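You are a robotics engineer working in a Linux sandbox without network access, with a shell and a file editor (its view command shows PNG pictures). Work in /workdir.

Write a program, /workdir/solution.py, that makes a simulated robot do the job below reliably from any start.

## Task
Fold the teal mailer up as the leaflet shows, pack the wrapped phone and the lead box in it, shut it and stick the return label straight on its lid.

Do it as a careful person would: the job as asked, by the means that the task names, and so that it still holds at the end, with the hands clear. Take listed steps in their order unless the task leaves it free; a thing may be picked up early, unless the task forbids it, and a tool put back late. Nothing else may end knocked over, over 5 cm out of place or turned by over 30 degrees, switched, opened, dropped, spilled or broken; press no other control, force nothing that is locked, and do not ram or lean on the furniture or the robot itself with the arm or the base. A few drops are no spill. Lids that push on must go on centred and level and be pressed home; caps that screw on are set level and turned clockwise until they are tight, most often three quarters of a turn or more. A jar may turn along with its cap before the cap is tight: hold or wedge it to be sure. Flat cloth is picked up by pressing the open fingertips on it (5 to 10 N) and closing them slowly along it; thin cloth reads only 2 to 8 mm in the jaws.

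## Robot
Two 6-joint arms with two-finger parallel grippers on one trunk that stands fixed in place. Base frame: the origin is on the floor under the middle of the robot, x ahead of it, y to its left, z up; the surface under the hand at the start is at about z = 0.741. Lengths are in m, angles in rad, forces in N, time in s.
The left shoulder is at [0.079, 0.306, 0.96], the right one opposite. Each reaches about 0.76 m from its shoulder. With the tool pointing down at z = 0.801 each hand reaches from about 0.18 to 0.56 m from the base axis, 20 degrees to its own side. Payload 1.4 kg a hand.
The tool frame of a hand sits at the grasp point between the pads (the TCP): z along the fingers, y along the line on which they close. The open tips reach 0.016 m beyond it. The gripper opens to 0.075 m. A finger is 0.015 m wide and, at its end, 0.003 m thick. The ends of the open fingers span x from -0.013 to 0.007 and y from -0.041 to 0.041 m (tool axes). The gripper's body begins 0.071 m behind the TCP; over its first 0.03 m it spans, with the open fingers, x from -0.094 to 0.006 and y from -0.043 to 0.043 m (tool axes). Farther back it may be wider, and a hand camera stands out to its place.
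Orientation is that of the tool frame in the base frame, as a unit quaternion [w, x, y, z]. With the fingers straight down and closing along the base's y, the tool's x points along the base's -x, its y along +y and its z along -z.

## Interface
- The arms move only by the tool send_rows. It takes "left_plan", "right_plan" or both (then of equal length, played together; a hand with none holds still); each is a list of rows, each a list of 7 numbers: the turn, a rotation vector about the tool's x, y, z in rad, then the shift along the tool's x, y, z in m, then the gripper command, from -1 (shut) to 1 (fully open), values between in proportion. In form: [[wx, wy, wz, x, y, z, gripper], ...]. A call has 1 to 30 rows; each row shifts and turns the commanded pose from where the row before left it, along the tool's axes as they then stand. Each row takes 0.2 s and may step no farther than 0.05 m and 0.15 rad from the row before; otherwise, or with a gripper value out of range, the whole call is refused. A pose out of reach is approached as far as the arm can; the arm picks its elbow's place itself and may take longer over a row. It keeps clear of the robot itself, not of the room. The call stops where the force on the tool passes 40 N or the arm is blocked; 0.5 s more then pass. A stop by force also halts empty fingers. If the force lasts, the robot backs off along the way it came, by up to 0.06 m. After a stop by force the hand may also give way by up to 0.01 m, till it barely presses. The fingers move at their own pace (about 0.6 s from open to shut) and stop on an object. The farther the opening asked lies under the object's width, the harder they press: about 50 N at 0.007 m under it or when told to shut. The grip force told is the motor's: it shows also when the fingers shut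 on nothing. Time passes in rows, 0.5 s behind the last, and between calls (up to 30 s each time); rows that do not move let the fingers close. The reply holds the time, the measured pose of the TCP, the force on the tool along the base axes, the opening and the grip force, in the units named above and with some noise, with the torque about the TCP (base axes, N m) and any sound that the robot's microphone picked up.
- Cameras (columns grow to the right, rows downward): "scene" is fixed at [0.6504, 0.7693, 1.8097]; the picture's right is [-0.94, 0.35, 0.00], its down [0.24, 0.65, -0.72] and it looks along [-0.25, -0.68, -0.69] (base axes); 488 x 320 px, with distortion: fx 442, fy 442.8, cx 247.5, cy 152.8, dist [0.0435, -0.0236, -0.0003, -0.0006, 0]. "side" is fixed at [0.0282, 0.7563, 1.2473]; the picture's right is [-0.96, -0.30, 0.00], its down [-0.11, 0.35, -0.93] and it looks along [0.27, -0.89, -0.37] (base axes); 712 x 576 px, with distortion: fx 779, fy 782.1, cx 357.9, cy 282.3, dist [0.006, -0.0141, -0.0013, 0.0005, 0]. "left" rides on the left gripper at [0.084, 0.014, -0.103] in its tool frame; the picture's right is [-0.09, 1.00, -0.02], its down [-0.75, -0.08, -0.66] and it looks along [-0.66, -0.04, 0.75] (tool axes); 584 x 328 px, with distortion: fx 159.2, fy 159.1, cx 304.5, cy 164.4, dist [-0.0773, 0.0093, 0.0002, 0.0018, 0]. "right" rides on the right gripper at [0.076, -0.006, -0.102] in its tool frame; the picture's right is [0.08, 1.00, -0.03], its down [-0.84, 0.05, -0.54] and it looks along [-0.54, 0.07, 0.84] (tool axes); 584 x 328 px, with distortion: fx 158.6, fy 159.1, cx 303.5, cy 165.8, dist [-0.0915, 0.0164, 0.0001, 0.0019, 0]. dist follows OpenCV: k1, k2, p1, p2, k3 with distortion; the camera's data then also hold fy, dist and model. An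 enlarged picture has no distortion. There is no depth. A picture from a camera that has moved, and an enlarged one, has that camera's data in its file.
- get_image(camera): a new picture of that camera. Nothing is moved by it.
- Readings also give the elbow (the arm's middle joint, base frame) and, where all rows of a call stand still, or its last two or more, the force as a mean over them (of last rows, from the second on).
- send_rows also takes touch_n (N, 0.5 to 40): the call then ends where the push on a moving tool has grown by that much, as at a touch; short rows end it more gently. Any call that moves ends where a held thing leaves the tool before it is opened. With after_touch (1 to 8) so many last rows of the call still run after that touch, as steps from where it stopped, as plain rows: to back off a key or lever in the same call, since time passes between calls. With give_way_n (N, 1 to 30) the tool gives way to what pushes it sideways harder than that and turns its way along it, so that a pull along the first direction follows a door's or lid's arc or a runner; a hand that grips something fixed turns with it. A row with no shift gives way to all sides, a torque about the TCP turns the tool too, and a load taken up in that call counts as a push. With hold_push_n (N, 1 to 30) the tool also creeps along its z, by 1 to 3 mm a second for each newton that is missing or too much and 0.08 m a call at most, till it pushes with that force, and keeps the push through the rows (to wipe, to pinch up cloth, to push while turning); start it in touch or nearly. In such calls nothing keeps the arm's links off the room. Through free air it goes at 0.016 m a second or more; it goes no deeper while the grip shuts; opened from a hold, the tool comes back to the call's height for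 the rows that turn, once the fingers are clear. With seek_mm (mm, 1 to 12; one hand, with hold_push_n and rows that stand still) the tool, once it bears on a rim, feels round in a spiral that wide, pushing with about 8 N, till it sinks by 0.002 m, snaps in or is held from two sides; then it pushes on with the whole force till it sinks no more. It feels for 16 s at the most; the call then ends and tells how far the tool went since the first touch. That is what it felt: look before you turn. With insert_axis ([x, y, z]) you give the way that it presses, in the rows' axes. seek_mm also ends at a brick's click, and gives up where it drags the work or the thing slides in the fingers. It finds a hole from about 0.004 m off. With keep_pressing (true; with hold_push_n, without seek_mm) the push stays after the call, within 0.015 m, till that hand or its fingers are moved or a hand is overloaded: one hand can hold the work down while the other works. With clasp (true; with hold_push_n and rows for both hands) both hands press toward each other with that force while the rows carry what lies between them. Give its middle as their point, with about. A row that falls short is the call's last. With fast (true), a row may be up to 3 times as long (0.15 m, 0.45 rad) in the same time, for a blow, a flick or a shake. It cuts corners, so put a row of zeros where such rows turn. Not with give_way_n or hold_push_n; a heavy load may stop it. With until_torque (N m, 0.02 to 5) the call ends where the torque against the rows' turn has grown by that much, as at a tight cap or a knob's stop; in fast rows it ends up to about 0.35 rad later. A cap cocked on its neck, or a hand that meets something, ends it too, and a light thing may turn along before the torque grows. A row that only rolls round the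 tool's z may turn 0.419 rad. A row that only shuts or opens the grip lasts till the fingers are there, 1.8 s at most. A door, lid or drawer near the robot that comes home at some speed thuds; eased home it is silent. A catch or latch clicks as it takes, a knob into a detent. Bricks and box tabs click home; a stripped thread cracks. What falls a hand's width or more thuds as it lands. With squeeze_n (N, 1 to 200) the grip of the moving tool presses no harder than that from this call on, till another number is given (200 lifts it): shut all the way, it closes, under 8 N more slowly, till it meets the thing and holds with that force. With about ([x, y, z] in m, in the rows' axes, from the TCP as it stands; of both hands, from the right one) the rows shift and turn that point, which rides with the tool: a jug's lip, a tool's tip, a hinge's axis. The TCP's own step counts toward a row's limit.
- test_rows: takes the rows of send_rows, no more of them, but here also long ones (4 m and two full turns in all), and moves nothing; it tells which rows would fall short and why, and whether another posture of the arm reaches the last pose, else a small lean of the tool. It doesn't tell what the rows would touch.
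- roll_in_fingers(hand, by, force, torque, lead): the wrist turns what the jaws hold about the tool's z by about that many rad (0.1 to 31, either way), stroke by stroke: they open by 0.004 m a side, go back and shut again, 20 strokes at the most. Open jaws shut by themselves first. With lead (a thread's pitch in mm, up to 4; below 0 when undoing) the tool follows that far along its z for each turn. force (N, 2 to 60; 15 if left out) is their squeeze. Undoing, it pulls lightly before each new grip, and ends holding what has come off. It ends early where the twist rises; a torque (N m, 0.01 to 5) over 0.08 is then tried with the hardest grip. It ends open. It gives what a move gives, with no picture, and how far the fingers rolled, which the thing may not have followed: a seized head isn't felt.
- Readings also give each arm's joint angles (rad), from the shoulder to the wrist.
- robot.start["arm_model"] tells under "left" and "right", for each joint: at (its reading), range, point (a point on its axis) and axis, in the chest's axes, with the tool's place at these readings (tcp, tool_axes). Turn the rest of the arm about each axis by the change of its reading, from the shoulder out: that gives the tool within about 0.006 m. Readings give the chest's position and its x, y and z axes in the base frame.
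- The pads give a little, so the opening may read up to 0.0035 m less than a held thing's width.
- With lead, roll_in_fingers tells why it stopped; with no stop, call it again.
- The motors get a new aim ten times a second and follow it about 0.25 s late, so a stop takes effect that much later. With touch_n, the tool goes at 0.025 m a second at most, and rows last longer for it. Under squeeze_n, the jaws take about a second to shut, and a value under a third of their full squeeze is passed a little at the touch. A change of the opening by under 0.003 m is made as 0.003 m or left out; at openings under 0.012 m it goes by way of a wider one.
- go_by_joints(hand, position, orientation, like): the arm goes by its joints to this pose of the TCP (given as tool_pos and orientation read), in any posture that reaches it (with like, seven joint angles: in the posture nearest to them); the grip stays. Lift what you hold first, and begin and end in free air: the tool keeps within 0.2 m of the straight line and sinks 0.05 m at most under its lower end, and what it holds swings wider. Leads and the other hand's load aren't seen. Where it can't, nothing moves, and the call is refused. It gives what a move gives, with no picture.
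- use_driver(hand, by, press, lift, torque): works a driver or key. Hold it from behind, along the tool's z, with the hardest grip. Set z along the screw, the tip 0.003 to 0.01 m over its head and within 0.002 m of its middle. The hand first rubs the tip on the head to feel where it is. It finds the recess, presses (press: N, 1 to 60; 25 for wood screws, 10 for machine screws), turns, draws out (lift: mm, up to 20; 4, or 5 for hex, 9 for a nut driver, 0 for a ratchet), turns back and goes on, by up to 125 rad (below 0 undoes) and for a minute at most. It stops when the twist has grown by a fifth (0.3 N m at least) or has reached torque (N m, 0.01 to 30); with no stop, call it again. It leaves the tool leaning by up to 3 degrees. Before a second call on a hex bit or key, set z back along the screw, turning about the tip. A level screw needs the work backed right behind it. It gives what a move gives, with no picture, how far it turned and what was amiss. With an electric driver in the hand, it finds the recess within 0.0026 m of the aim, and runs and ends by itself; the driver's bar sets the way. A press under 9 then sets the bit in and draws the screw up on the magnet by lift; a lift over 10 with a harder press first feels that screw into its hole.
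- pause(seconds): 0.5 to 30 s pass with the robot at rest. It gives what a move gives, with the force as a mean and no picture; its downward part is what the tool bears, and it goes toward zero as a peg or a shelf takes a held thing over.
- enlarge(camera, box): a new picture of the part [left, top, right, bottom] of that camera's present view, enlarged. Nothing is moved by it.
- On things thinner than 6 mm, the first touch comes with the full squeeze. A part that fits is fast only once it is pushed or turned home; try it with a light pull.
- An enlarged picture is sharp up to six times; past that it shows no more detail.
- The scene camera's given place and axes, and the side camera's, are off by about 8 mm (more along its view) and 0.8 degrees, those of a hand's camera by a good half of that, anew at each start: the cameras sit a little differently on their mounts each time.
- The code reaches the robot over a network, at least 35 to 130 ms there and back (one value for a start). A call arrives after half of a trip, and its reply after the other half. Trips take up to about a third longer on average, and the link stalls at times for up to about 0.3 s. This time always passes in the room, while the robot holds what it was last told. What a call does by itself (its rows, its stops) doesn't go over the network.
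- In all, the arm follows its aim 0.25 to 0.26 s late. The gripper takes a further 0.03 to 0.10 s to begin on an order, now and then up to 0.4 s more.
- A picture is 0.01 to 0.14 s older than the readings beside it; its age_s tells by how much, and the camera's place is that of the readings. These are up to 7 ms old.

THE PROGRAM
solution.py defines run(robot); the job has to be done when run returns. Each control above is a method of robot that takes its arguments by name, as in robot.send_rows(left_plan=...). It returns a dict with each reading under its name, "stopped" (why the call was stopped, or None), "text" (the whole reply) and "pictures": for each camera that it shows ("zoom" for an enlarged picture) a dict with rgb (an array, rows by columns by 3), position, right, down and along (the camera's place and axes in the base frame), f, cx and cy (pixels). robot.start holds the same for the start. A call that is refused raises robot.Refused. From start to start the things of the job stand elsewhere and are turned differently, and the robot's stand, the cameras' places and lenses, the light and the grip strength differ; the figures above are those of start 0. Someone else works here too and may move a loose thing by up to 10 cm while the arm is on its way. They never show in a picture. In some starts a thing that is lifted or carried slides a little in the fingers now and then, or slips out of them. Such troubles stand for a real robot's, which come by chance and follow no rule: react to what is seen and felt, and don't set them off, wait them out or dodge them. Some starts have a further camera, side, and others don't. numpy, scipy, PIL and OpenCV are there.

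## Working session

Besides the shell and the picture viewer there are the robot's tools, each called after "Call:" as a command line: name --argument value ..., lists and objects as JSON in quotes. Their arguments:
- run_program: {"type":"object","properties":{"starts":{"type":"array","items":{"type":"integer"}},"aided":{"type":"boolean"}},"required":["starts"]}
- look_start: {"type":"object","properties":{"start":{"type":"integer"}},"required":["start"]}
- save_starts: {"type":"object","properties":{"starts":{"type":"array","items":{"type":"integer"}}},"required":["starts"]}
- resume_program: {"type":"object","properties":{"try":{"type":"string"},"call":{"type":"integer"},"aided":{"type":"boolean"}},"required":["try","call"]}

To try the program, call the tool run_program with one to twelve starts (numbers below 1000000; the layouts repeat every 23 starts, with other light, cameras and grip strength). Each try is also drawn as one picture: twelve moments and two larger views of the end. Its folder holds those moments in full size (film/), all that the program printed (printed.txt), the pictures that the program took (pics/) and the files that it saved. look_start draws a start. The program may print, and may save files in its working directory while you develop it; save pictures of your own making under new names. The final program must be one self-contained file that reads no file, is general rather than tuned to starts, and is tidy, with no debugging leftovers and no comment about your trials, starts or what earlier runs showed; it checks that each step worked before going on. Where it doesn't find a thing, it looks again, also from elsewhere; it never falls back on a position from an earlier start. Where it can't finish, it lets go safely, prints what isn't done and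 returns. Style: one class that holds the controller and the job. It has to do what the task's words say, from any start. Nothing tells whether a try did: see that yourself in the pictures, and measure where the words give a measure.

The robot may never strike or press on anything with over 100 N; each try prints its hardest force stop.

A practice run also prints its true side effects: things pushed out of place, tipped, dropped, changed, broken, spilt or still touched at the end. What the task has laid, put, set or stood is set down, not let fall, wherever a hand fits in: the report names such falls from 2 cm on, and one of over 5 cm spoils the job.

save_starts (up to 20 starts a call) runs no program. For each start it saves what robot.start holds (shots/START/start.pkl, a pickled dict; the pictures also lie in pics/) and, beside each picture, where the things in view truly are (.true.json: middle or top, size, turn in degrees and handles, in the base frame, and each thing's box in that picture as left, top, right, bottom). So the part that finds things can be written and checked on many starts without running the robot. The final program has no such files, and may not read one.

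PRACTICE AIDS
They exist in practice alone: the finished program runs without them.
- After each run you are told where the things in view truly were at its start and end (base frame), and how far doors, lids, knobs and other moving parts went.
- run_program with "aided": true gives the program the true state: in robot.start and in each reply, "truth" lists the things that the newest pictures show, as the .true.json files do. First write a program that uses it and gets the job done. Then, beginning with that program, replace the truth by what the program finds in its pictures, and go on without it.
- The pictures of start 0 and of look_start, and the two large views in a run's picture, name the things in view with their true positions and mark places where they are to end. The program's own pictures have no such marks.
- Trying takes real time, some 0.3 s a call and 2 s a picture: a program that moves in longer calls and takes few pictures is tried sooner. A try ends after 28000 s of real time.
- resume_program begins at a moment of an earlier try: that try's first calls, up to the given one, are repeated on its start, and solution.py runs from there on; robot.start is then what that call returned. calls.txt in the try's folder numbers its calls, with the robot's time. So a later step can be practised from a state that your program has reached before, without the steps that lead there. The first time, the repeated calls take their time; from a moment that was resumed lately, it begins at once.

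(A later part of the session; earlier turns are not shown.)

```bash
cd /workdir/src; cat b_ctl.py
```

```text
    # ------------------------------------------------------------ kinematics

    def set_up_arm(self, hand):
        model = self.reply["arm_model"][hand]
        chest = np.array(self.reply["chest position"])
        axes = np.array(model["axis"])[JOINTS]
        camera = self.robot.get_image(camera=hand)["pictures"][hand]
        self.arms[hand] = SimpleNamespace(
            zero=np.array(model["at"])[JOINTS], limits=np.array(model["range"])[JOINTS].T,
            points=1e3 * (np.array(model["point"])[JOINTS] + chest), axes=axes / norm(axes, axis=1)[:, None],
            tool=pose(1e3 * (model["tcp"] + chest), squared(model["tool_axes"])) @ TIP,
            mount=inv(self.read_pose(hand)) @ self.camera_pose(camera),
            lens=(camera["f"], np.array([camera["cx"], camera["cy"]]), np.array(camera["rgb"].shape[1::-1])),
            errors=np.zeros((5, 6)), base=np.eye(4), gap=OPEN)
        self.resync(hand)

    def read_pose(self, hand):
        w, x, y, z = self.reply[hand + "_orientation"]
        axes = Rotation.from_quat([x, y, z, w]).as_matrix()
        return pose(1e3 * np.array(self.reply[hand + "_tool_pos"]), axes) @ TIP

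    def read_joints(self, hand):
        return np.array(self.reply[hand + "_joint angles"])[JOINTS]

    def resync(self, hand):
        """Take the arm's measured state as the commanded one, as the robot does after a stop."""
        arm = self.arms[hand]
        arm.command, arm.joints, arm.sent = self.read_pose(hand), self.read_joints(hand), self.read_joints(hand)
        arm.sense, arm.push, arm.astray = np.zeros(6), np.zeros(3), False
        arm.goal = self.tip(hand)

    def chain(self, hand, joints):
        """The pose of an ideal arm's hand, and a point and the direction of each joint's axis."""
        arm = self.arms[hand]
        turn, shift, points, axes = np.eye(3), np.zeros(3), np.zeros((6, 3)), np.zeros((6, 3))
        for i in range(6):
            points[i], axes[i] = turn @ arm.points[i] + shift, turn @ arm.axes[i]
            turn = turn @ rot(arm.axes[i] * (joints[i] - arm.zero[i]))
            shift = points[i] - turn @ arm.points[i]
        return pose(shift, turn) @ arm.tool, points, axes

    def jacobian(self, hand, joints):
        frame, points, axes = self.chain(hand, joints)
        return np.vstack([np.cross(axes, frame[:3, 3] - points).T, axes.T])

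    def error_terms(self, hand, joints, sense):
        """What the joints' errors are proportional to: one, load, travel, way of the last move."""
        frame, points, axes = self.chain(hand, joints)
        centres = np.vstack([(points[1:-1] + points[2:]) / 2, apply(frame, (-40, 0, -106))])
        load = np.zeros(6)
        for i in range(1, 6):
            moment = LINK_MASS[i - 1:] @ (centres[i - 1:] - points[i])
            load[i] = 9.81e-3 * (axes[i, 1] * moment[0] - axes[i, 0] * moment[1])
        return np.array([np.ones(6), load, joints - self.arms[hand].zero, sense])

    def tip(self, hand, joints=None):
        """Where the hand truly is at these joint readings (the present ones if left out)."""
        arm = self.arms[hand]
        joints = self.read_joints(hand) if joints is None else joints
        offsets = (arm.errors[:4] * self.error_terms(hand, joints, arm.sense)).sum(0)
        return arm.base @ self.chain(hand, joints + offsets)[0]

    def rough_joints(self, hand, goal):
        mirror = np.array([1, SIDE[hand], 1])
        wrist = mirror * (apply(goal, WRIST) - self.arms[hand].points[0])
        swing = np.arctan2(wrist[1], wrist[0])
        x, _, z = (mirror * goal[:3, :3].T) @ rot([0, 0, swing])
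        pitch = np.arctan2(z[0], -z[2])
        level = -np.array([np.cos(pitch), 0, np.sin(pitch)])
        return [swing, 0.4, 2, np.pi - 2.4 - pitch, np.arccos(z[1]), np.arctan2(x @ np.cross(z, level), x @ level)]

    def solve(self, hand, goal, joints=None):
        """Joint readings that put the hand at a pose; at a joint's limit the orientation gives way."""
        arm = self.arms[hand]
        low, high = arm.limits[0] + 0.05, arm.limits[1] - 0.05
        low[2] = 0.7 * STRETCHED
        joints = np.clip(self.rough_joints(hand, goal) if joints is None else joints, low, high)
        weight = np.array([1, 1, 1, 30, 30, 30])
        for _ in range(30):
            now = self.tip(hand, joints)
            miss = weight * np.r_[(goal - now)[:3, 3], log(goal[:3, :3] @ now[:3, :3].T)]
            slope = weight[:, None] * self.jacobian(hand, joints)
            for _ in range(2):
                step = np.linalg.solve(slope.T @ slope + np.eye(6), slope.T @ miss)
                slope = slope * ~((joints <= low) & (step < 0) | (joints >= high) & (step > 0))
            joints = np.clip(joints + step / max(1, abs(step).max() / 0.4), low, high)
            if abs(step).max() < 1e-3:
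                break
        return joints

    @staticmethod
    def bulk(aim):
        """Points on a hand's fingers, body and camera."""
        finger = FINGER + (0, aim.gap / 2, 0)
        return apply(aim.pose, np.vstack([finger, finger * (1, -1, 1), HAND_BODY]))

    def shortfall(self, hand, goal, push=(0, 0, 0)):
        """By how many mm plus degrees a pose lies beyond easy reach, or too near the robot's stand."""
        joints = self.solve(hand, goal)
        miss = untwist(inv(goal) @ self.tip(hand, joints))
        frame, points, _ = self.chain(hand, joints + push @ self.jacobian(hand, joints)[:3] / STIFFNESS)
        cramped = max(0, 25 - clearance(apply(frame, HAND_BODY), *STAND), 78 - clearance(points[3:4], *STAND))
        return norm(miss[:3]) + np.degrees(norm(miss[3:]) + max(0, STRETCHED - joints[2])) + cramped

    # ------------------------------------------------------------ motion

    def call(self, control, **arguments):
        self.reply = getattr(self.robot, control)(**arguments)
        self.clicks += self.reply["text"].count("click")

    def move(self, hand, *aims, speed=100):
        return self.move_both({hand: aims}, speed)

    def move_both(self, paths, speed=100):
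        """Take hands through aims on straight lines, in step; False if the robot stopped on the way."""
        tracks = {hand: [] for hand in paths}
        for aims in zip(*paths.values()):
            legs = {hand: aim if isinstance(aim, Aim) else Aim(aim) for hand, aim in zip(paths, aims)}
            count = max(self.row_count(hand, aim, speed) for hand, aim in legs.items())
            for hand, aim in legs.items():
                tracks[hand] += self.track(hand, aim, count)
        return self.send({hand: self.commands(hand, track) for hand, track in tracks.items()})

    def row_count(self, hand, aim, speed):
        arm = self.arms[hand]
        change = untwist(inv(arm.goal) @ aim.pose)
        closing = 0 if aim.gap is None else abs(aim.gap - arm.gap)
        return int(np.ceil(max(0.5, norm(change[:3]) / (0.2 * speed), closing / min(20, 0.4 * speed),
                               norm(change[3:]) / min(0.13, 0.05 + speed / 2500), norm(aim.push - arm.push) / 4)))

    def track(self, hand, aim, count):
        """Joints, their step, the extra command against friction and load, and the gap, row by row."""
        arm = self.arms[hand]
        start, first = arm.goal, arm.joints
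        gap = arm.gap if aim.gap is None else aim.gap
        wide = norm(log(start[:3, :3].T @ aim.pose[:3, :3])) > 1.2
        last = self.solve(hand, aim.pose) if wide else None
        rows = []
        for share in np.arange(1, count + 1) / count:
            goal = blend(start, aim.pose, share)
            if wide and share < 1:
                goal[:3, :3] = self.tip(hand, first + share * (last - first))[:3, :3]
            step = self.solve(hand, goal, arm.joints) - arm.joints if not np.allclose(start, aim.pose) else np.zeros(6)
            arm.joints = arm.joints + step
            if norm((self.tip(hand, arm.joints) - goal)[:3, 3]) > 25:
                raise Unfinished(f"a place is out of the {hand} arm's reach")
            arm.sense = np.clip(arm.sense + np.clip(step / 0.0015, -1.2, 1.2), -1, 1)
            push = arm.push + share * (aim.push - arm.push)
            extra = arm.sense * DEAD_BAND + push @ self.jacobian(hand, arm.joints)[:3] / STIFFNESS
            rows.append((arm.joints, step, extra, arm.gap + share * (gap - arm.gap)))
        arm.goal, arm.gap, arm.push = aim.pose, gap, np.array(aim.push, float)
        return rows

    def commands(self, hand, track):
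        """Commanded joints and gaps; the wrist is led by its lag, and each call is eased out."""
        rows = []
        for k, (joints, step, extra, gap) in enumerate(track):
            if k == len(track) - 1 or len(rows) % 30 == 28:
                rows += [(joints + extra - (0.3 - LAG * 2 / 3) * step, gap), (joints + extra, gap)]
            else:
                rows.append((joints + extra + LAG * (step + track[k + 1][1]) / 2, gap))
        return rows

    def send(self, plans):
        """Play commanded joints and gaps as rows; go on where a row falls short or a grip is lost."""
        rows, marks = {hand: [] for hand in plans}, []
        for index, steps in enumerate(zip(*plans.values())):
            starts, ends = {hand: self.arms[hand].command @ inv(TIP) for hand in plans}, {}
            for hand, (joints, _) in zip(plans, steps):
                low, high = self.arms[hand].limits
                self.arms[hand].sent = np.clip(joints, low + 0.015, high - 0.015)
                self.arms[hand].command = self.chain(hand, self.arms[hand].sent)[0]
                ends[hand] = self.arms[hand].command @ inv(TIP)
            changes = [untwist(inv(starts[hand]) @ ends[hand]) for hand in plans]
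            parts = 1 + int(max(max(norm(c[:3]) / 49, norm(c[3:]) / 0.149) for c in changes))
            stops = [{hand: blend(starts[hand], ends[hand], k / parts) for hand in plans} for k in range(parts + 1)]
            for before, after in zip(stops, stops[1:]):
                marks.append((index, after))
                for hand, (_, gap) in zip(plans, steps):
                    change = untwist(inv(before[hand]) @ after[hand])
                    rows[hand].append(np.r_[change[3:], change[:3] / 1e3, 2 * gap / OPEN - 1].clip(-1, 1).tolist())
        for k in range(0, len(marks), 30):
            self.call("send_rows", **{hand + "_plan": rows[hand][k:k + 30] for hand in plans})
            slip = re.search(r"row (\d+).*left the tool", self.reply["text"])
            short = re.search(r"(left|right) hand out of reach.*?row (\d+)", self.reply["text"])
            if slip:
                index, rest = marks[k + int(slip[1]) - 1][0], {}
                for hand, arm in self.arms.items():
                    arm.command = self.read_pose(hand)
                    rest[hand] = plans.get(hand, [(arm.sent, arm.gap)] * (marks[-1][0] + 1))[index:]
                return self.send(rest)
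            if self.reply["stopped"]:
                for hand in HANDS:
                    self.resync(hand)
                return False
            if short:
                index, reached = marks[k + int(short[2]) - 1]
                for hand in plans:
                    self.arms[hand].command, self.arms[hand].astray = reached[hand] @ TIP, True
                return self.send({hand: plan[index + 1:] for hand, plan in plans.items()})
        return True

    def settle(self, hand, tolerance=1.2):
        """Work off what friction has left between a free hand and its goal."""
        arm = self.arms[hand]
        trim = np.zeros(6)
        for _ in range(4):
            miss = arm.joints - self.read_joints(hand)
            if norm(self.jacobian(hand, arm.joints)[:3] @ miss) < tolerance:
                break
            sense = np.where(abs(miss) > 0.002, np.sign(miss), arm.sense)
            trim = np.where(sense == arm.sense, trim + 0.8 * miss * (abs(miss) > 0.002), 0).clip(-0.02, 0.02)
            arm.sense = sense
            self.send({hand: [(arm.joints + sense * DEAD_BAND + trim, arm.gap)] * 2})

    def follow(self, hand, *aims):
        """Go through aims against a load, making up at each one for what the hand has fallen short so far."""
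        trim = np.zeros(3)
        for aim in aims:
            self.move(hand, aim._replace(pose=pose(trim) @ aim.pose), speed=30)
            trim = (trim + 0.7 * (aim.pose - self.tip(hand))[:3, 3]).clip(-25, 25)
            self.shot('scene', save=False);self.note('miss', vec(self.box[:3, :3].T @ (self.tip(hand) - aim.pose)[:3, 3]), 'trim', vec(self.box[:3, :3].T @ trim), 'l %.0f t %.0f' % (self.ang('lid'), self.ang('tuck flap')))

    def grip(self, hand, gap):
        arm = self.arms[hand]
        return self.move(hand, Aim(arm.goal, gap, arm.push))

    def squeeze(self, hand, force, gap=0):
        """Close the fingers with a limited force; the opening that is left."""
        self.arms[hand].gap = gap
        self.call("send_rows", **{hand + "_plan": [[0] * 6 + [2 * gap / OPEN - 1]] * 2}, squeeze_n=force)
        return self.opening(hand)

    def release(self, hand, gap):
        self.squeeze(hand, 200, gap)

    def opening(self, hand):
        return 1e3 * self.reply[hand + "_finger_gap"]

    def wait(self, seconds):
        self.call("pause", seconds=seconds)

    def at(self, hand, u, v, w, out=0, back=0, roll=0, gap=0, finger=0, push=(0, 0, 0)):
        """An aim in the mailer's frame, mirrored for the left hand, so that u runs to the hand's own side.

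        The wrist leans by `out` to that side and by `back` toward the front; `roll` turns the camera
        to that side. The place is that of the outer (finger 1) or inner (-1) pad's end, or of their middle.
        """
        sign = SIDE[hand]
        frame = self.box @ pose((sign * u, v, w), ry(sign * out) @ rx(back) @ rz(sign * roll) @ DOWN)
        return Aim(frame @ pose((0, sign * finger * gap / 2, 0)), gap,
                   self.box[:3, :3] @ np.multiply(push, (sign, 1, 1)))

    def recommand(self, hand):
        """Make the robot's commanded pose for a free hand the one reckoned here, if the two have parted."""
        arm = self.arms[hand]
        if not arm.astray and norm((self.tip(hand) - arm.goal)[:3, 3]) < 12:
            return
        self.note('astray', hand, arm.astray, (self.tip(hand) - arm.goal)[:3, 3])
        tool = arm.command @ inv(TIP)
        try:
            self.call("go_by_joints", hand=hand, like=np.insert(arm.sent, 2, 0).tolist(),
                      position=(tool[:3, 3] / 1e3).tolist(),
                      orientation=np.roll(Rotation.from_matrix(tool[:3, :3]).as_quat(), 1).tolist())
        except self.robot.Refused as why:
            self.note('refused', why)
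            arm.command = self.chain(hand, self.read_joints(hand) + arm.sense * DEAD_BAND)[0]
        arm.astray = False

    def flight(self, start, aim, height):
        """The aims that lead up to a height over the table, across, and down to an aim."""
        over = [raised(frame, max(0, self.box[2, 3] + height - frame[2, 3])) for frame in (start, aim.pose)]
        return [Aim(over[0]), Aim(over[1], aim.gap), aim]

    def fly(self, hand, aim, height):
        arm = self.arms[hand]
        aims = self.flight(arm.goal, aim, height)
        if not np.allclose(aims[0].pose, arm.goal) or arm.push.any():
            self.move(hand, aims[0], speed=200)
        self.recommand(hand)
        self.move(hand, *aims, speed=200)
        if arm.astray:
            self.recommand(hand)

    def passable(self, hand, aims):
        """Whether the robot finds that a hand would get through some aims; nothing moves."""
        arm = self.arms[hand]
        state = dict(vars(arm))
        try:
            track = [row for aim in aims for row in self.track(hand, aim, self.row_count(hand, aim, 200))]
        except Unfinished:
            return False
        finally:
            vars(arm).update(state)
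        stops = [arm.command] + [self.chain(hand, track[round(k)][0])[0] for k in np.linspace(0, len(track) - 1, 30)]
        changes = [untwist(TIP @ inv(before) @ after @ inv(TIP)) for before, after in zip(stops, stops[1:])]
        try:
            answer = self.robot.test_rows(**{hand + "_plan": [[*c[3:], *c[:3] / 1e3, 0] for c in changes]})["text"]
        except self.robot.Refused as why:
            self.note('refused', why)
            return False
        self.note(answer[:150])
        return "every row is in reach" in answer

    def rest_pose(self, hand):
        sign = SIDE[hand]
        return pose((330, -30 - 290 * sign, self.box[2, 3] + 210), rz(-90) @ ry(20 * sign) @ rx(10) @ DOWN)

    def park(self, hand):
        self.fly(hand, Aim(self.rest_pose(hand)), 180)
```

```bash
cd /workdir/src; cat c_see.py
```

```text
    # ------------------------------------------------------------ sight

    @staticmethod
    def camera_pose(picture):
        return pose(1e3 * np.array(picture["position"]), squared([picture[k] for k in ("right", "down", "along")]))

    def eye(self, hand):
        arm = self.arms[hand]
        return self.tip(hand) @ arm.mount @ twist(arm.errors[4])

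    def view(self, hand, points=None, corner=None):
        """An undistorted picture from a hand's camera, enlarged to hold the given points or one corner."""
        f, centre, size = self.arms[hand].lens
        middle, half = size / 2, size / 2
        if corner is not None:
            middle, half = size * (0.5 + 0.24 * np.array(corner)), 0.26 * size
        if points is not None:
            seen = apply(inv(self.eye(hand)), points)
            pixels = np.clip(f * seen[:, :2] / np.maximum(seen[:, 2:], 10) + centre, 0, size)
            half = size * np.clip(((np.ptp(pixels, axis=0) / 2 + 12) / size).max(), 0.1, 0.5)
            middle = np.clip((pixels.min(0) + pixels.max(0)) / 2, half, size - half)
        box = np.round(np.r_[middle - half, middle + half]).astype(int).tolist()
        picture = self.robot.enlarge(camera=hand, box=box)["pictures"]["zoom"]
        rgb = cv2.GaussianBlur(picture["rgb"].astype(np.float32), (0, 0), 0.7)
        return View(self.eye(hand), picture["f"], np.array([picture["cx"], picture["cy"]]), rgb, *self.find_teal(rgb))

    @staticmethod
    def find_teal(rgb):
        """How teal each pixel is, and its vote for being card: 1, -1, or 0 where it is too dark to tell."""
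        hue = np.log((rgb[..., 1:].mean(2) + 8) / (rgb[..., 0] + 8))
        card = hue > 0.55 * np.median(np.r_[0.5, hue[hue > 0.25]])
        dark = rgb[..., 1] < 0.8 * np.median(np.r_[80, rgb[card, 1]])
        return rgb @ np.float32([-1.25, 0.5, 0.5]), np.float32(np.where(card, 1, dark - 1.0))

    @staticmethod
    def project(view, points):
        seen = apply(inv(view.pose), points)
        return view.f * seen[..., :2] / np.maximum(seen[..., 2:], 1) + view.centre

    @staticmethod
    def sample(image, pixels, outside=np.nan):
        """An image's values at an array of pixels."""
        grid = np.float32(pixels).reshape(-1, pixels.shape[-2], 2)
        values = cv2.remap(image, grid, None, cv2.INTER_LINEAR, borderValue=(outside,) * 3)
        return values.reshape(pixels.shape[:-1] + image.shape[2:])

    def outline(self, names=NAMES, box=None, folds=None):
        """Points along the edges of some of the mailer's panels."""
        chosen = np.isin(EDGES.panel, [NAMES.index(name) for name in names])
        frames = ((self.box if box is None else box) @ panel_frames(self.folds if folds is None else folds))
        frames = frames[EDGES.panel[chosen]]
        return np.einsum("nij,nj->ni", frames[:, :3, :3], EDGES.place[chosen]) + frames[:, :3, 3]

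    def visible_edges(self, view, box, folds):
        """The edge points that a view should show: places, pixels, outward normals there, panels."""
        frames = box @ panel_frames(folds)
        back = inv(frames)
        eyes = (back @ view.pose[:, 3])[:, :3]
        face = np.sign(eyes[EDGES.panel, 2])
        bent = np.array([folds[name] for name in NAMES])[EDGES.hinge] > 35
        broad = abs(eyes[EDGES.panel, 2]) > 0.15 * norm(eyes[EDGES.panel] - EDGES.place, axis=1)
        keep = broad & ((EDGES.hinge == 0) | bent & (face < 0))
        panel = EDGES.panel[keep]
        axes = frames[panel, :3, :3]
        place, tangent, outward = (np.einsum("nij,nj->ni", axes, vectors[keep])
                                   for vectors in (EDGES.place, EDGES.tangent, EDGES.outward))
        place += frames[panel, :3, 3] + CARD * face[keep, None] * axes[:, :, 2]
        local = place @ back[:, :3, :3].transpose(0, 2, 1) + back[:, None, :3, 3]
        share = eyes[:, None, 2] / (eyes[:, None, 2] - local[..., 2] + 1e-9)
        pierced = panel_at(eyes[:, None] + share[..., None] * (local - eyes[:, None]))
        hidden = ((share > 0) & (share < 0.997) & (pierced == np.arange(len(NAMES))[:, None])).any(0)
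        pixel = self.project(view, place)
        normal = (self.project(view, place + tangent) - pixel)[:, ::-1] * (1, -1)
        normal *= np.sign(((self.project(view, place + outward) - pixel) * normal).sum(1))[:, None]
        normal /= norm(normal, axis=1)[:, None] + 1e-9
        keep = ~hidden & (pixel > 3).all(1) & (pixel < np.array(view.teal.shape[::-1]) - 4).all(1)
        return place[keep], pixel[keep], normal[keep], panel[keep]

    def edge_strength(self, view, pixel, normal, reach):
        """How much the picture looks like a teal panel's edge at offsets along the normals."""
        offsets = np.arange(-reach - 2, reach + 2.01, 0.5)
        line = pixel[:, None] + offsets[:, None] * normal[:, None]
        aside = normal[:, None, ::-1] * (1.5, -1.5)
        teal = sum(self.sample(view.teal, line + k * aside) for k in (-1, 0, 1)) / 3
        inside = teal[:, :-8]
        drop = (teal[:, 2:-6] + teal[:, 3:-5] - teal[:, 5:-3] - teal[:, 6:-2]) / 2
        strength = np.nan_to_num(np.maximum(drop, -0.5 * drop))
        return offsets[4:-4], strength, np.nan_to_num(inside)

    def fit(self, views, box, folds, hinges=(), slack=(15, 15, 1, 0.002, 0.002, 0.1), reaches=(16, 10, 6, 4, 3)):
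        """Pull the mailer's pose and some of its folds onto the edges in the views."""
        spread = np.r_[slack, [10] * len(hinges)]
        total, folds = np.zeros(len(spread)), dict(folds)
        result = SimpleNamespace(box=box, folds=folds, count=0, share=0, information=None)
        for reach in reaches:
            matches = [self.match_edges(view, box, folds, hinges, reach) for view in views]
            slope, miss, found = (np.concatenate(part) for part in zip(*matches))
            if found.sum() < 15:
                return result
            step = np.zeros(len(spread))
            for width in (1, 0.5, 0.25, 0.2):
                weight = found / (1 + ((miss - slope @ step) / (width * reach)) ** 2) ** 2
                information = slope.T @ (slope * weight[:, None])
                step = np.linalg.solve(information + np.diag(spread ** -2.0),
                                       slope.T @ (weight * miss) - total / spread ** 2)
            total += step
            box = box @ twist(step)
            for name, change in zip(hinges, step[6:]):
                folds[name] += change
        close = found & (abs(miss - slope @ step) < 1.5)
        return SimpleNamespace(box=box, folds=folds, count=close.sum(), share=close.mean(), information=information)

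    def match_edges(self, view, box, folds, hinges, reach):
        """For each visible edge point: its pixel's rates of change, the offset of its edge, whether one was found."""
        place, pixel, normal, panel = self.visible_edges(view, box, folds)
        if not len(place):
            return np.zeros((0, 6 + len(hinges))), np.zeros(0), np.zeros(0, bool)
        offsets, strength, inside = self.edge_strength(view, pixel, normal, reach)
        peak = (strength[:, 1:-1] >= strength[:, :-2]) & (strength[:, 1:-1] > strength[:, 2:])
        contrast = (strength / (abs(inside) + 15) * (inside > 6))[:, 1:-1] * peak
        best = (np.minimum(contrast, 0.3) * (1 - 0.5 * abs(offsets[1:-1]) / reach)).argmax(1)
        rows = np.arange(len(best))
        before, top, after = (strength[rows, best + k] for k in range(3))
        miss = offsets[best + 1] + np.clip(0.25 * (before - after) / np.minimum(before - 2 * top + after, -1e-6), -1, 1)
        motions = [np.broadcast_to(axis, place.shape) for axis in box[:3, :3].T]
        motions += [np.cross(axis, place - box[:3, 3]) for axis in box[:3, :3].T]
        frames = box @ panel_frames(folds)
        for name in hinges:
            index, (_, hinge, outward, _) = NAMES.index(name), PANELS[name]
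            axis = np.radians(frames[index, :3, :3] @ (outward[1], -outward[0], 0))
            motions.append(np.cross(axis, place - apply(frames[index], (*hinge, 0))) * CARRIES[index, panel, None])
        moved = self.project(view, place + 1e-4 * np.array(motions))
        return 1e4 * ((moved - pixel) * normal).sum(2).T, miss, contrast[rows, best] > 0.07

    def search(self, views, box, reach, turn):
        """The place near a pose where the mailer, folded as it is, best covers the teal in the views."""
        grid = np.array(list(product(np.arange(-205, 210, 15), np.arange(-110, 280, 15), [0])), float)
        grid = grid[panel_at(grid) < 255]
        frames = panel_frames(self.folds)[panel_at(grid)]
        skin = np.einsum("nij,nj->ni", frames[:, :3, :3], grid) + frames[:, :3, 3]
        for _ in range(3):
            shifts = np.array(list(product(*[np.linspace(-reach, reach, 13)] * 2, [0])))
            options = []
            for angle in np.linspace(-turn, turn, 11):
                turned = box @ pose(axes=rz(angle))
                points = apply(turned, skin) + shifts[:, None]
                cover = sum(self.sample(view.vote, self.project(view, points), 0).mean(1) for view in views)
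                options.append((cover.max(), pose(shifts[cover.argmax()]) @ turned))
            box = max(options, key=lambda option: option[0])[1]
            reach, turn = reach / 4, turn / 3.5
        return box

    def cover(self, views, box, folds):
        """The teal area within the mailer's outline in the views, less the area that is not teal."""
        frames, area = box @ panel_frames(folds), 0
        corners = [apply(frame, np.c_[panel.outline, np.zeros(len(panel.outline))])
                   for frame, panel in zip(frames, PANELS.values())]
        for view in views:
            shape = np.zeros(view.vote[::2, ::2].shape, np.float32)
            for points in corners:
                cv2.fillPoly(shape, [np.int32(4 * self.project(view, points).clip(-3e3, 3e3))], 1, shift=3)
            area += (shape * view.vote[::2, ::2]).sum() * (2 * norm((view.pose - box)[:3, 3]) / view.f) ** 2
        return area

    def support(self, views, box, folds):
        """How well the views agree with a state of the mailer, by its outline and its edges."""
        score = self.cover(views, box, folds) / 1000
        for view in views:
            _, pixel, normal, _ = self.visible_edges(view, box, folds)
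            if len(pixel):
                _, strength, inside = self.edge_strength(view, pixel, normal, 3)
                contrast = (strength / (abs(inside) + 15) * (inside > 6)).max(1)
                score += (np.minimum(contrast, 0.2) - 0.07 * abs(self.sample(view.vote, pixel, 0))).sum()
        return score

    def scan(self, views, state, name):
        """The fold of one hinge that the views support best."""
        angles = np.arange(-48, 140, 3.0)
        scores = [self.support(views, state.box, {**state.folds, name: angle}) for angle in angles]
        scores = np.convolve(scores, [0.25, 0.5, 0.25], "valid") - abs(angles[1:-1] - self.folds[name]) / 25
        return angles[1 + scores.argmax()]

    def look(self, *names, hands=HANDS, or_else=()):
        """Find the mailer anew; the named hinges are searched over their range, and other folds are tried too."""
        points = np.vstack([self.outline(folds={**self.folds, **other})
                            for other in (dict.fromkeys(names, 0), dict.fromkeys(names, 90), *or_else)])
        return self.interpret([self.view(hand, points) for hand in hands], names, or_else)

    def has_moved(self, hand):
        """Whether a hand that overlooks the mailer sees it elsewhere than it was."""
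        box, folds = self.box, self.folds
        seen = self.look(hands=[hand]).box
        self.box, self.folds = box, folds
        self.note('watch %.0f' % distance(box, seen))
        return distance(box, seen) > 13

    def watch(self, hand):
        if self.has_moved(hand):
            raise Disturbed

    def interpret(self, views, names, or_else=()):
        def improve(best, boxes, folds, reaches=(16, 10, 6, 4, 3)):
            for box in boxes:
                state = self.fit(views, box, folds, free, reaches=reaches)
                state.merit = self.support(views, state.box, state.folds) + 150 * state.share
                best = state if best is None or state.merit > best.merit else best
            return best

        def around(box):
            return [box @ pose((u, v, 0)) for u, v in product((0, -11, 11), repeat=2)]

        loose = ("front wall", "back wall") if self.folds["right outer wall"] < 85 else ()
        free = [name for name in NAMES if name in names or name in loose and self.folds[name]]
        found = improve(None, around(self.box), self.folds)
        if found.share < 0.55:
            found = improve(found, around(self.search(views, self.box, 110, 30)), self.folds)
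        for other in or_else:
            found = improve(found, around(self.box), {**self.folds, **other})
        for name in names:
            found = improve(found, [found.box], {**found.folds, name: self.scan(views, found, name)}, (8, 5, 3))
        self.box, self.folds = self.level(found.box), found.folds
        return found

    def level(self, box):
        return pose((*box[:2, 3], self.box[2, 3]), rz(heading(box)))

    # ------------------------------------------------------------ calibration

    def sight_blank(self, hand, guess):
        """The flat blank's pose as one hand's camera sees it, with what is needed to calibrate by it."""
        view = self.view(hand, apply(guess, 1.25 * EDGES.place))
        slack = (50, 50, 50, 0.1, 0.1, 0.2)
        found = self.fit([view], guess, self.folds, slack=slack, reaches=(30, 20, 12, 8, 5, 3, 3))
        if found.share < 0.6:
            again = self.fit([view], self.search([view], guess, 130, 40), self.folds, slack=slack,
                             reaches=(30, 20, 12, 8, 5, 3, 3))
            found = max(found, again, key=lambda result: result.count)
        if found.count < 100 or found.share < 0.45:
            return None
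        joints = self.read_joints(hand)
        noise = 0.3 * inv(found.information) + np.diag([0.3] * 3 + [0.001] * 3) ** 2
        return SimpleNamespace(box=found.box, seen=inv(view.pose) @ found.box, joints=joints,
                               terms=self.error_terms(hand, joints, self.arms[hand].sense),
                               weight=np.linalg.cholesky(inv(noise)).T)

    def fit_errors(self, hand, sights):
        """The arm's errors and the blank's pose that explain the sights best, and each sight's misfit."""
        arm = self.arms[hand]

        def unpack(x):
            return x[:30].reshape(5, 6) * ERROR_SIZE, self.box @ twist(x[30:] * (50, 50, 50, 0.003, 0.003, 0.2))

        def misfits(x):
            errors, box = unpack(x)
            mount = arm.mount @ twist(errors[4])
            eyes = [self.chain(hand, s.joints + (errors[:4] * s.terms).sum(0))[0] @ mount for s in sights]
            return np.array([s.weight @ untwist(inv(eye @ s.seen) @ box) for eye, s in zip(eyes, sights)])

        x = np.zeros(36)
        for loss in ("linear", "soft_l1"):
            x = least_squares(lambda x: np.r_[misfits(x).ravel(), x], x, loss=loss, f_scale=3, max_nfev=6).x
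        return (*unpack(x), np.sqrt((misfits(x) ** 2).mean(1)))

    def tour(self, hand):
        """Sights of the blank from many postures of one arm."""
        sign, sights = SIDE[hand], []
        anchor = np.array([np.clip(self.box[0, 3], 320, 420), np.clip(self.box[1, 3], -80, 30), self.box[2, 3]])
        for u, v, w, out, back, roll in POSTURES:
            goal = pose(anchor + (v, -sign * u, w), rz(-90) @ ry(sign * out) @ rx(back) @ rz(sign * roll) @ DOWN)
            goal = min((pose((-nearer, 0, 0)) @ goal for nearer in range(0, 121, 20)),
                       key=lambda frame: max(8, self.shortfall(hand, frame)))
            self.move(hand, Aim(goal, 0), goal, speed=200)
            sight = self.sight_blank(hand, sights[-1].box if sights else self.box)
            sights += [sight] if sight else []
        self.park(hand)
        return sights

    def calibrate_arm(self, hand):
        """Learn an arm's errors; the blank's pose as this arm sees it, or None if the sights disagree."""
        sights = self.tour(hand)
        while len(sights) >= 9:
            errors, blank, misfit = self.fit_errors(hand, sights)
            self.note("cal", hand, len(sights), misfit.round(1), blank[:3, 3], '%.1f' % heading(blank))
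            if misfit.max() < 6:
                self.arms[hand].errors = errors
                self.arms[hand].goal = self.tip(hand, self.arms[hand].joints)
                return blank
            del sights[misfit.argmax()]
        return None

    def calibrate(self):
        """Find the blank, and make both arms agree on its place."""
        self.move_both({hand: [self.rest_pose(hand)] for hand in HANDS}, 200)
        for _ in range(3):
            self.box = self.search([self.view(hand) for hand in HANDS], self.box, 240, 70)
            left, right = blanks = [self.calibrate_arm(hand) for hand in HANDS]
            if left is not None and right is not None and norm((left - right)[:3, 3]) < 35:
                break
        else:
            raise Unfinished("the flat mailer could not be made out")
        middle = blend(left, right, 0.5)
        self.box = pose(middle[:3, 3], rz(heading(middle)))
        for (hand, arm), blank in zip(self.arms.items(), blanks):
            arm.base = self.box @ inv(blank)
            arm.goal = self.tip(hand, arm.joints)
```

```bash
cd /workdir/src; cat d_things.py g_job.py
```

```text
    # ------------------------------------------------------------ loose things

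    def spot(self, views, thing, around, half):
        """Poses of whatever looks like a thing's top, in a square around a point at that height."""
        steps = np.arange(-half, half + 1.0)
        grid = np.dstack([*np.meshgrid(steps, steps), np.zeros((len(steps),) * 2)]) + around
        rgb = np.max([self.sample(view.rgb, self.project(view, grid), 0) for view in views], axis=0)
        rgb = cv2.GaussianBlur(rgb, (0, 0), 0.7)
        mask = cv2.morphologyEx(thing.mark(rgb), cv2.MORPH_OPEN, np.ones((3, 3), np.uint8))
        found = []
        for contour in cv2.findContours(mask, cv2.RETR_LIST, cv2.CHAIN_APPROX_SIMPLE)[0]:
            middle, size, angle = cv2.minAreaRect(contour)
            misfit = (abs(np.sort(size)[::-1] - thing.mark_size) / np.sqrt(thing.mark_size)).max()
            if misfit < 1.7 and -cv2.contourArea(contour, True) > 0.55 * np.prod(size):
                place = around + np.r_[np.subtract(middle, half), 0]
                found.append((misfit, pose(place, rz(angle + 90 * (size[1] > size[0])))))
        return [top for _, top in sorted(found, key=lambda pair: pair[0])]

    def survey(self, hand, things, rejected=()):
        """Look from one place after another till each thing has shown twice at a spot that is not a rejected one."""
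        sightings = {thing: [] for thing in things}
        for looker, (x, y, height, out, back, roll) in product((hand, OTHER[hand]), LOOKOUTS):
            sign, table, height = SIDE[looker], self.box[2, 3] - CARD, height + things[0].size[2]
            axes = rz(-90) @ ry(sign * out) @ rx(back) @ rz(sign * roll) @ DOWN
            self.fly(looker, Aim(pose((x, -sign * y, table + height), axes), 0), height)
            views = [self.view(looker, corner=corner) for corner in product((-1, 1), repeat=2)]
            for thing, before in list(sightings.items()):
                found = self.spot(views, thing, np.array([500, -sign * 230, table + thing.size[2]]), 340)
                found = [top for top in found if all(norm((top - old)[:2, 3]) > 25 for old in rejected)]
                again = [top for top in found if any(norm((top - old)[:2, 3]) < 14 for old in before)]
                before += found
                if again:
                    self.places[thing] = again[0]
                    del sightings[thing]
            if not sightings:
                return
        raise Unfinished("the " + " and the ".join(thing.name for thing in sightings) + " could not be found")

    def check_place(self, hand, thing):
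        """Look closely at where a thing was; its shift since then, or None if it is gone."""
        old = self.places[thing]
        view = self.view(hand, apply(old, lattice((-100, -80, 0), (100, 80, 0), 100)))
        found = self.spot([view], thing, old[:3, 3], 150)
        if not found:
            return None
        turn = wrap(heading(found[0]) - heading(old), 180)
        self.places[thing] = pose(found[0][:3, 3], rz(heading(old) + turn))
        return norm((found[0] - old)[:2, 3]) + abs(turn)

    def plan_grasp(self, thing, goal):
        """The best way to carry a thing: its cost, the hand's pose against the thing, and the thing's last pose."""
        top, options = self.places[thing], []
        other = LEAD_BOX if thing is PHONE else PHONE
        for flip, pitch, tilt in product((0, 180), (0, -15, 15, -30, 30), (0, -10, 10)):
            grasp = pose((0, 0, 5 + abs(tilt) / 3 - thing.size[2]), rz(flip) @ rx(180 + tilt) @ ry(pitch))
            cost = self.shortfall("left", top @ grasp) + abs(pitch) / 30 + abs(tilt) / 5
            if cost < 12:
                for end in (goal, goal @ pose(axes=rz(180))):
                    options.append((cost + self.shortfall("left", end @ grasp), grasp, end))
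        shifted = [(cost + abs(shift) / 20, pose((shift, 0, 0)) @ grasp, end)
                   for cost, grasp, end in options for shift in (0, -15, 15, -28, 28)]
        cramped = [max(0, 8 - clearance(self.bulk(Aim(top @ grasp, thing.size[1] + 17)), self.places[other], other.size))
                   for _, grasp, _ in shifted]
        return min([(cost + tight / 2, *rest) for (cost, *rest), tight in zip(shifted, cramped)],
                   key=lambda option: option[0], default=(np.inf, None, None))

    def pull_nearer(self, thing):
        """Draw a thing that lies too far away toward the shoulder, with the fingertips on its top."""
        top = self.places[thing]
        away = (top[:3, 3] - self.arms["left"].points[0]) * (1, 1, 0)
        bearing = np.degrees(np.arctan2(away[1], away[0]))
        spots = [pose(top[:3, 3], rz(bearing - 90) @ rx(lean) @ rz(-90) @ DOWN) for lean in range(20, 60, 5)]
        spot = min(spots, key=lambda frame: round(self.shortfall("left", raised(frame, 30))))
        shift = pose(-away / norm(away) * np.clip(norm(away) - 470, 50, 130))
        self.fly("left", Aim(raised(spot, 25), 0), 70)
        self.move("left", spot, Aim(spot, 0, (0, 0, -7)), Aim(shift @ spot, 0, (0, 0, -7)), shift @ spot,
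                  raised(shift @ spot, 60), speed=50)
        self.survey("left", [thing])

    def holds(self, thing):
        return abs(self.opening("left") - thing.size[1]) < 11

    def pick_up(self, thing, goal, height):
        """Lift a thing till its underside is at a height; the hand's pose against the thing at its goal, or None."""
        hand = "left"
        for _ in range(4):
            _, grasp, end = self.plan_grasp(thing, goal)
            if grasp is None:
                self.pull_nearer(thing)
                continue
            self.fly(hand, Aim(self.places[thing] @ grasp @ pose((0, 0, -70)), OPEN), height + 50)
            shift = self.check_place(hand, thing)
            if shift is None:
                self.survey(hand, [thing])
            elif shift < 20:
                break
        else:
            return None
        spot = self.places[thing] @ grasp
        self.move(hand, Aim(raised(spot, 30), thing.size[1] + 17))
        self.settle(hand, 2)
        self.move(hand, spot, speed=50)
        self.squeeze(hand, thing.squeeze, thing.size[1] - 18)
        self.wait(0.5)
        self.note('grasp', thing.name, untwist(grasp), self.opening(hand))
        if self.holds(thing) and self.move(hand, raised(spot, height), speed=120) and self.holds(thing):
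            return inv(goal) @ end @ grasp
        self.open_and_find(thing)
        return None

    def open_and_find(self, thing):
        """Open and lift the left hand, and see where a thing lies now."""
        self.release("left", OPEN)
        self.move("left", raised(self.arms["left"].goal, max(0, self.box[2, 3] + 90 - self.arms["left"].goal[2, 3])))
        if self.check_place("left", thing) is None:
            self.survey("left", [thing])

    def bring(self, thing, spot, height):
        """Take the held thing over a place of the hand; False if it has slipped out."""
        self.move("left", raised(spot, self.box[2, 3] + height + 5 - spot[2, 3]), speed=120)
        self.settle("left", 2)
        return self.holds(thing)

    def set_down(self, thing, goal, hold, slant=np.eye(4)):
        """Lower the held thing to its goal, let it go, and see where it lies."""
        hand = "left"
        self.move(hand, goal @ hold, speed=60)
        self.release(hand, min(OPEN, max(self.opening(hand), thing.size[1]) + 8))
        self.move(hand, raised(slant @ self.arms[hand].goal, 80))
        self.places[thing] = pose(goal[:3, 3], rz(heading(goal)))
        self.open_and_find(thing)

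    def carry(self, thing, goal):
        """Move a thing to another place on the table."""
        hold = self.pick_up(thing, goal, 35)
        if hold is not None:
            self.set_down(thing, goal, hold) if self.bring(thing, goal @ hold, 35) else self.open_and_find(thing)

    def put_in(self, thing, level):
        """Lay a thing in the mailer with its top at a level, coming in on a slant that stays clear of the lid."""
        goal = self.box @ pose((0, 7, level + thing.size[1] / 2 * sin(6)), rx(6))
        slant = self.box @ pose((0, -28, 0), rx(6)) @ inv(self.box)
        hold = self.pick_up(thing, goal, 80)
        if hold is None:
            return
        source = raised(self.arms["left"].goal, -80) @ inv(hold)
        held = self.bring(thing, slant @ goal @ hold, 80)
        if held and self.has_moved("right"):
            goal, slant = source, np.eye(4)
            held = self.bring(thing, goal @ hold, 80)
        self.set_down(thing, goal, hold, slant) if held else self.open_and_find(thing)

    def clear_away(self, left):
        """Set the phone and the lead box down beyond a line on the left."""
        self.survey("left", [PHONE, LEAD_BOX])
        front = np.clip(self.box[0, 3] - 70, 310, 420)
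        spots = lattice((front, left + 75, self.box[2, 3] - CARD), (front + 100, left + 175, self.box[2, 3] - CARD), 20)
        for _ in range(7):
            plans = []
            for thing, other in ((PHONE, LEAD_BOX), (LEAD_BOX, PHONE)):
                top = self.places[thing]
                if footprint(top, thing.size)[:, 1].min() < left - 10 or top[0, 3] > 560:
                    goals = [pose(spot + (0, 0, thing.size[2]), rz(90)) for spot in spots]
                    taken = np.vstack([footprint(self.places[other], other.size), self.outline()])
                    goal = min(goals, key=lambda goal: 20 * max(0, 35 - clearance(taken, goal, thing.size))
                               + goal[1, 3] + abs(goal[0, 3] - front - 100 * (thing is PHONE)) / 2)
                    plans.append((self.plan_grasp(thing, goal)[0] + top[0, 3] / 200, thing, goal))
            if not plans:
                return
            self.carry(*min(plans, key=lambda plan: plan[0])[1:])
            self.things()
        raise Unfinished("the phone and the lead box could not be moved off the blank")

    # ------------------------------------------------------------ the job

    def insist(self, fold, least, *arguments):
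        """Make a fold, and make it again till the look that ends it shows its hinges at their least angles."""
        for _ in range(4):
            try:
                self.put_in_place()
                fold(*arguments)
            except Disturbed:
                self.note('DISTURBED')
                self.let_loose()
                self.ready(*HANDS)
                self.look()
            if all(self.folds[name] >= angle for name, angle in least.items()):
                return
        raise Unfinished(f"the {' and the '.join(least)} would not stay folded")

    def let_loose(self):
        for hand, arm in self.arms.items():
            self.move(hand, arm.goal)
            self.release(hand, max(arm.gap, 30))

    def make_room(self):
        """Choose where to fold, clear of the feeder, and free that place."""
        self.report()
        feeder = footprint(self.find_label() @ pose((0, 37, 0)), (120, 118, 0))
        self.park("right")
        x, _, z = self.box[:3, 3]
        near = np.clip(350, x - 55, max(x + 10, 285))
        self.bench = pose((near, np.clip(feeder[:, 1].max() + 290, 15, 53), z), rz(-90))
        self.clear_away(self.bench[1, 3] + 295)
        self.ready(*HANDS)
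        self.look()
        self.put_in_place(10)

    def fold_back(self):
        self.insist(self.raise_back_wall, {"back wall": 30})
        self.bench = pose((max(0, 428 - self.bench[0, 3]), 55, 0)) @ self.bench
        self.put_in_place(10)
        self.insist(self.crease_back_wall, {"back wall": 78})

    def fold_front(self):
        self.insist(self.raise_front_wall, {"front wall": 30})
        self.insist(self.crease_front_wall, {"front wall": 68})

    def ears(self):
        for hand in HANDS:
            self.insist(self.fold_ears, {hand + " back ear": 62, hand + " front ear": 62}, hand)

    def sl(self):
        self.insist(self.fold_side, {"left outer wall": 85}, "left")

    def sr(self):
        self.insist(self.fold_side, {"right outer wall": 85}, "right")
        self.folds.update({"front wall": 89, "back wall": 90})

    def pack(self):
        """Lay the phone on the mailer's floor and the lead box on the phone."""
        level = CARD
        for thing in (PHONE, LEAD_BOX):
            level += thing.size[2]
            for _ in range(5):
                self.put_in_place()
                self.put_in(thing, level)
                self.things()
                self.ready(*HANDS)
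                self.look()
                if (abs((inv(self.box) @ self.places[thing])[:2, 3]) < (70, 50)).all():
                    break
            else:
                raise Unfinished(f"the {thing.name} could not be laid in the mailer")

    def wings(self):
        for hand in HANDS:
            self.insist(self.fold_wing, {hand + " lid wing": 85}, hand)

    def tuck(self):
        self.insist(self.crease_tuck, {"tuck flap": 35})

    def lid(self):
        self.insist(self.shut_lid, {"lid": 85})
```

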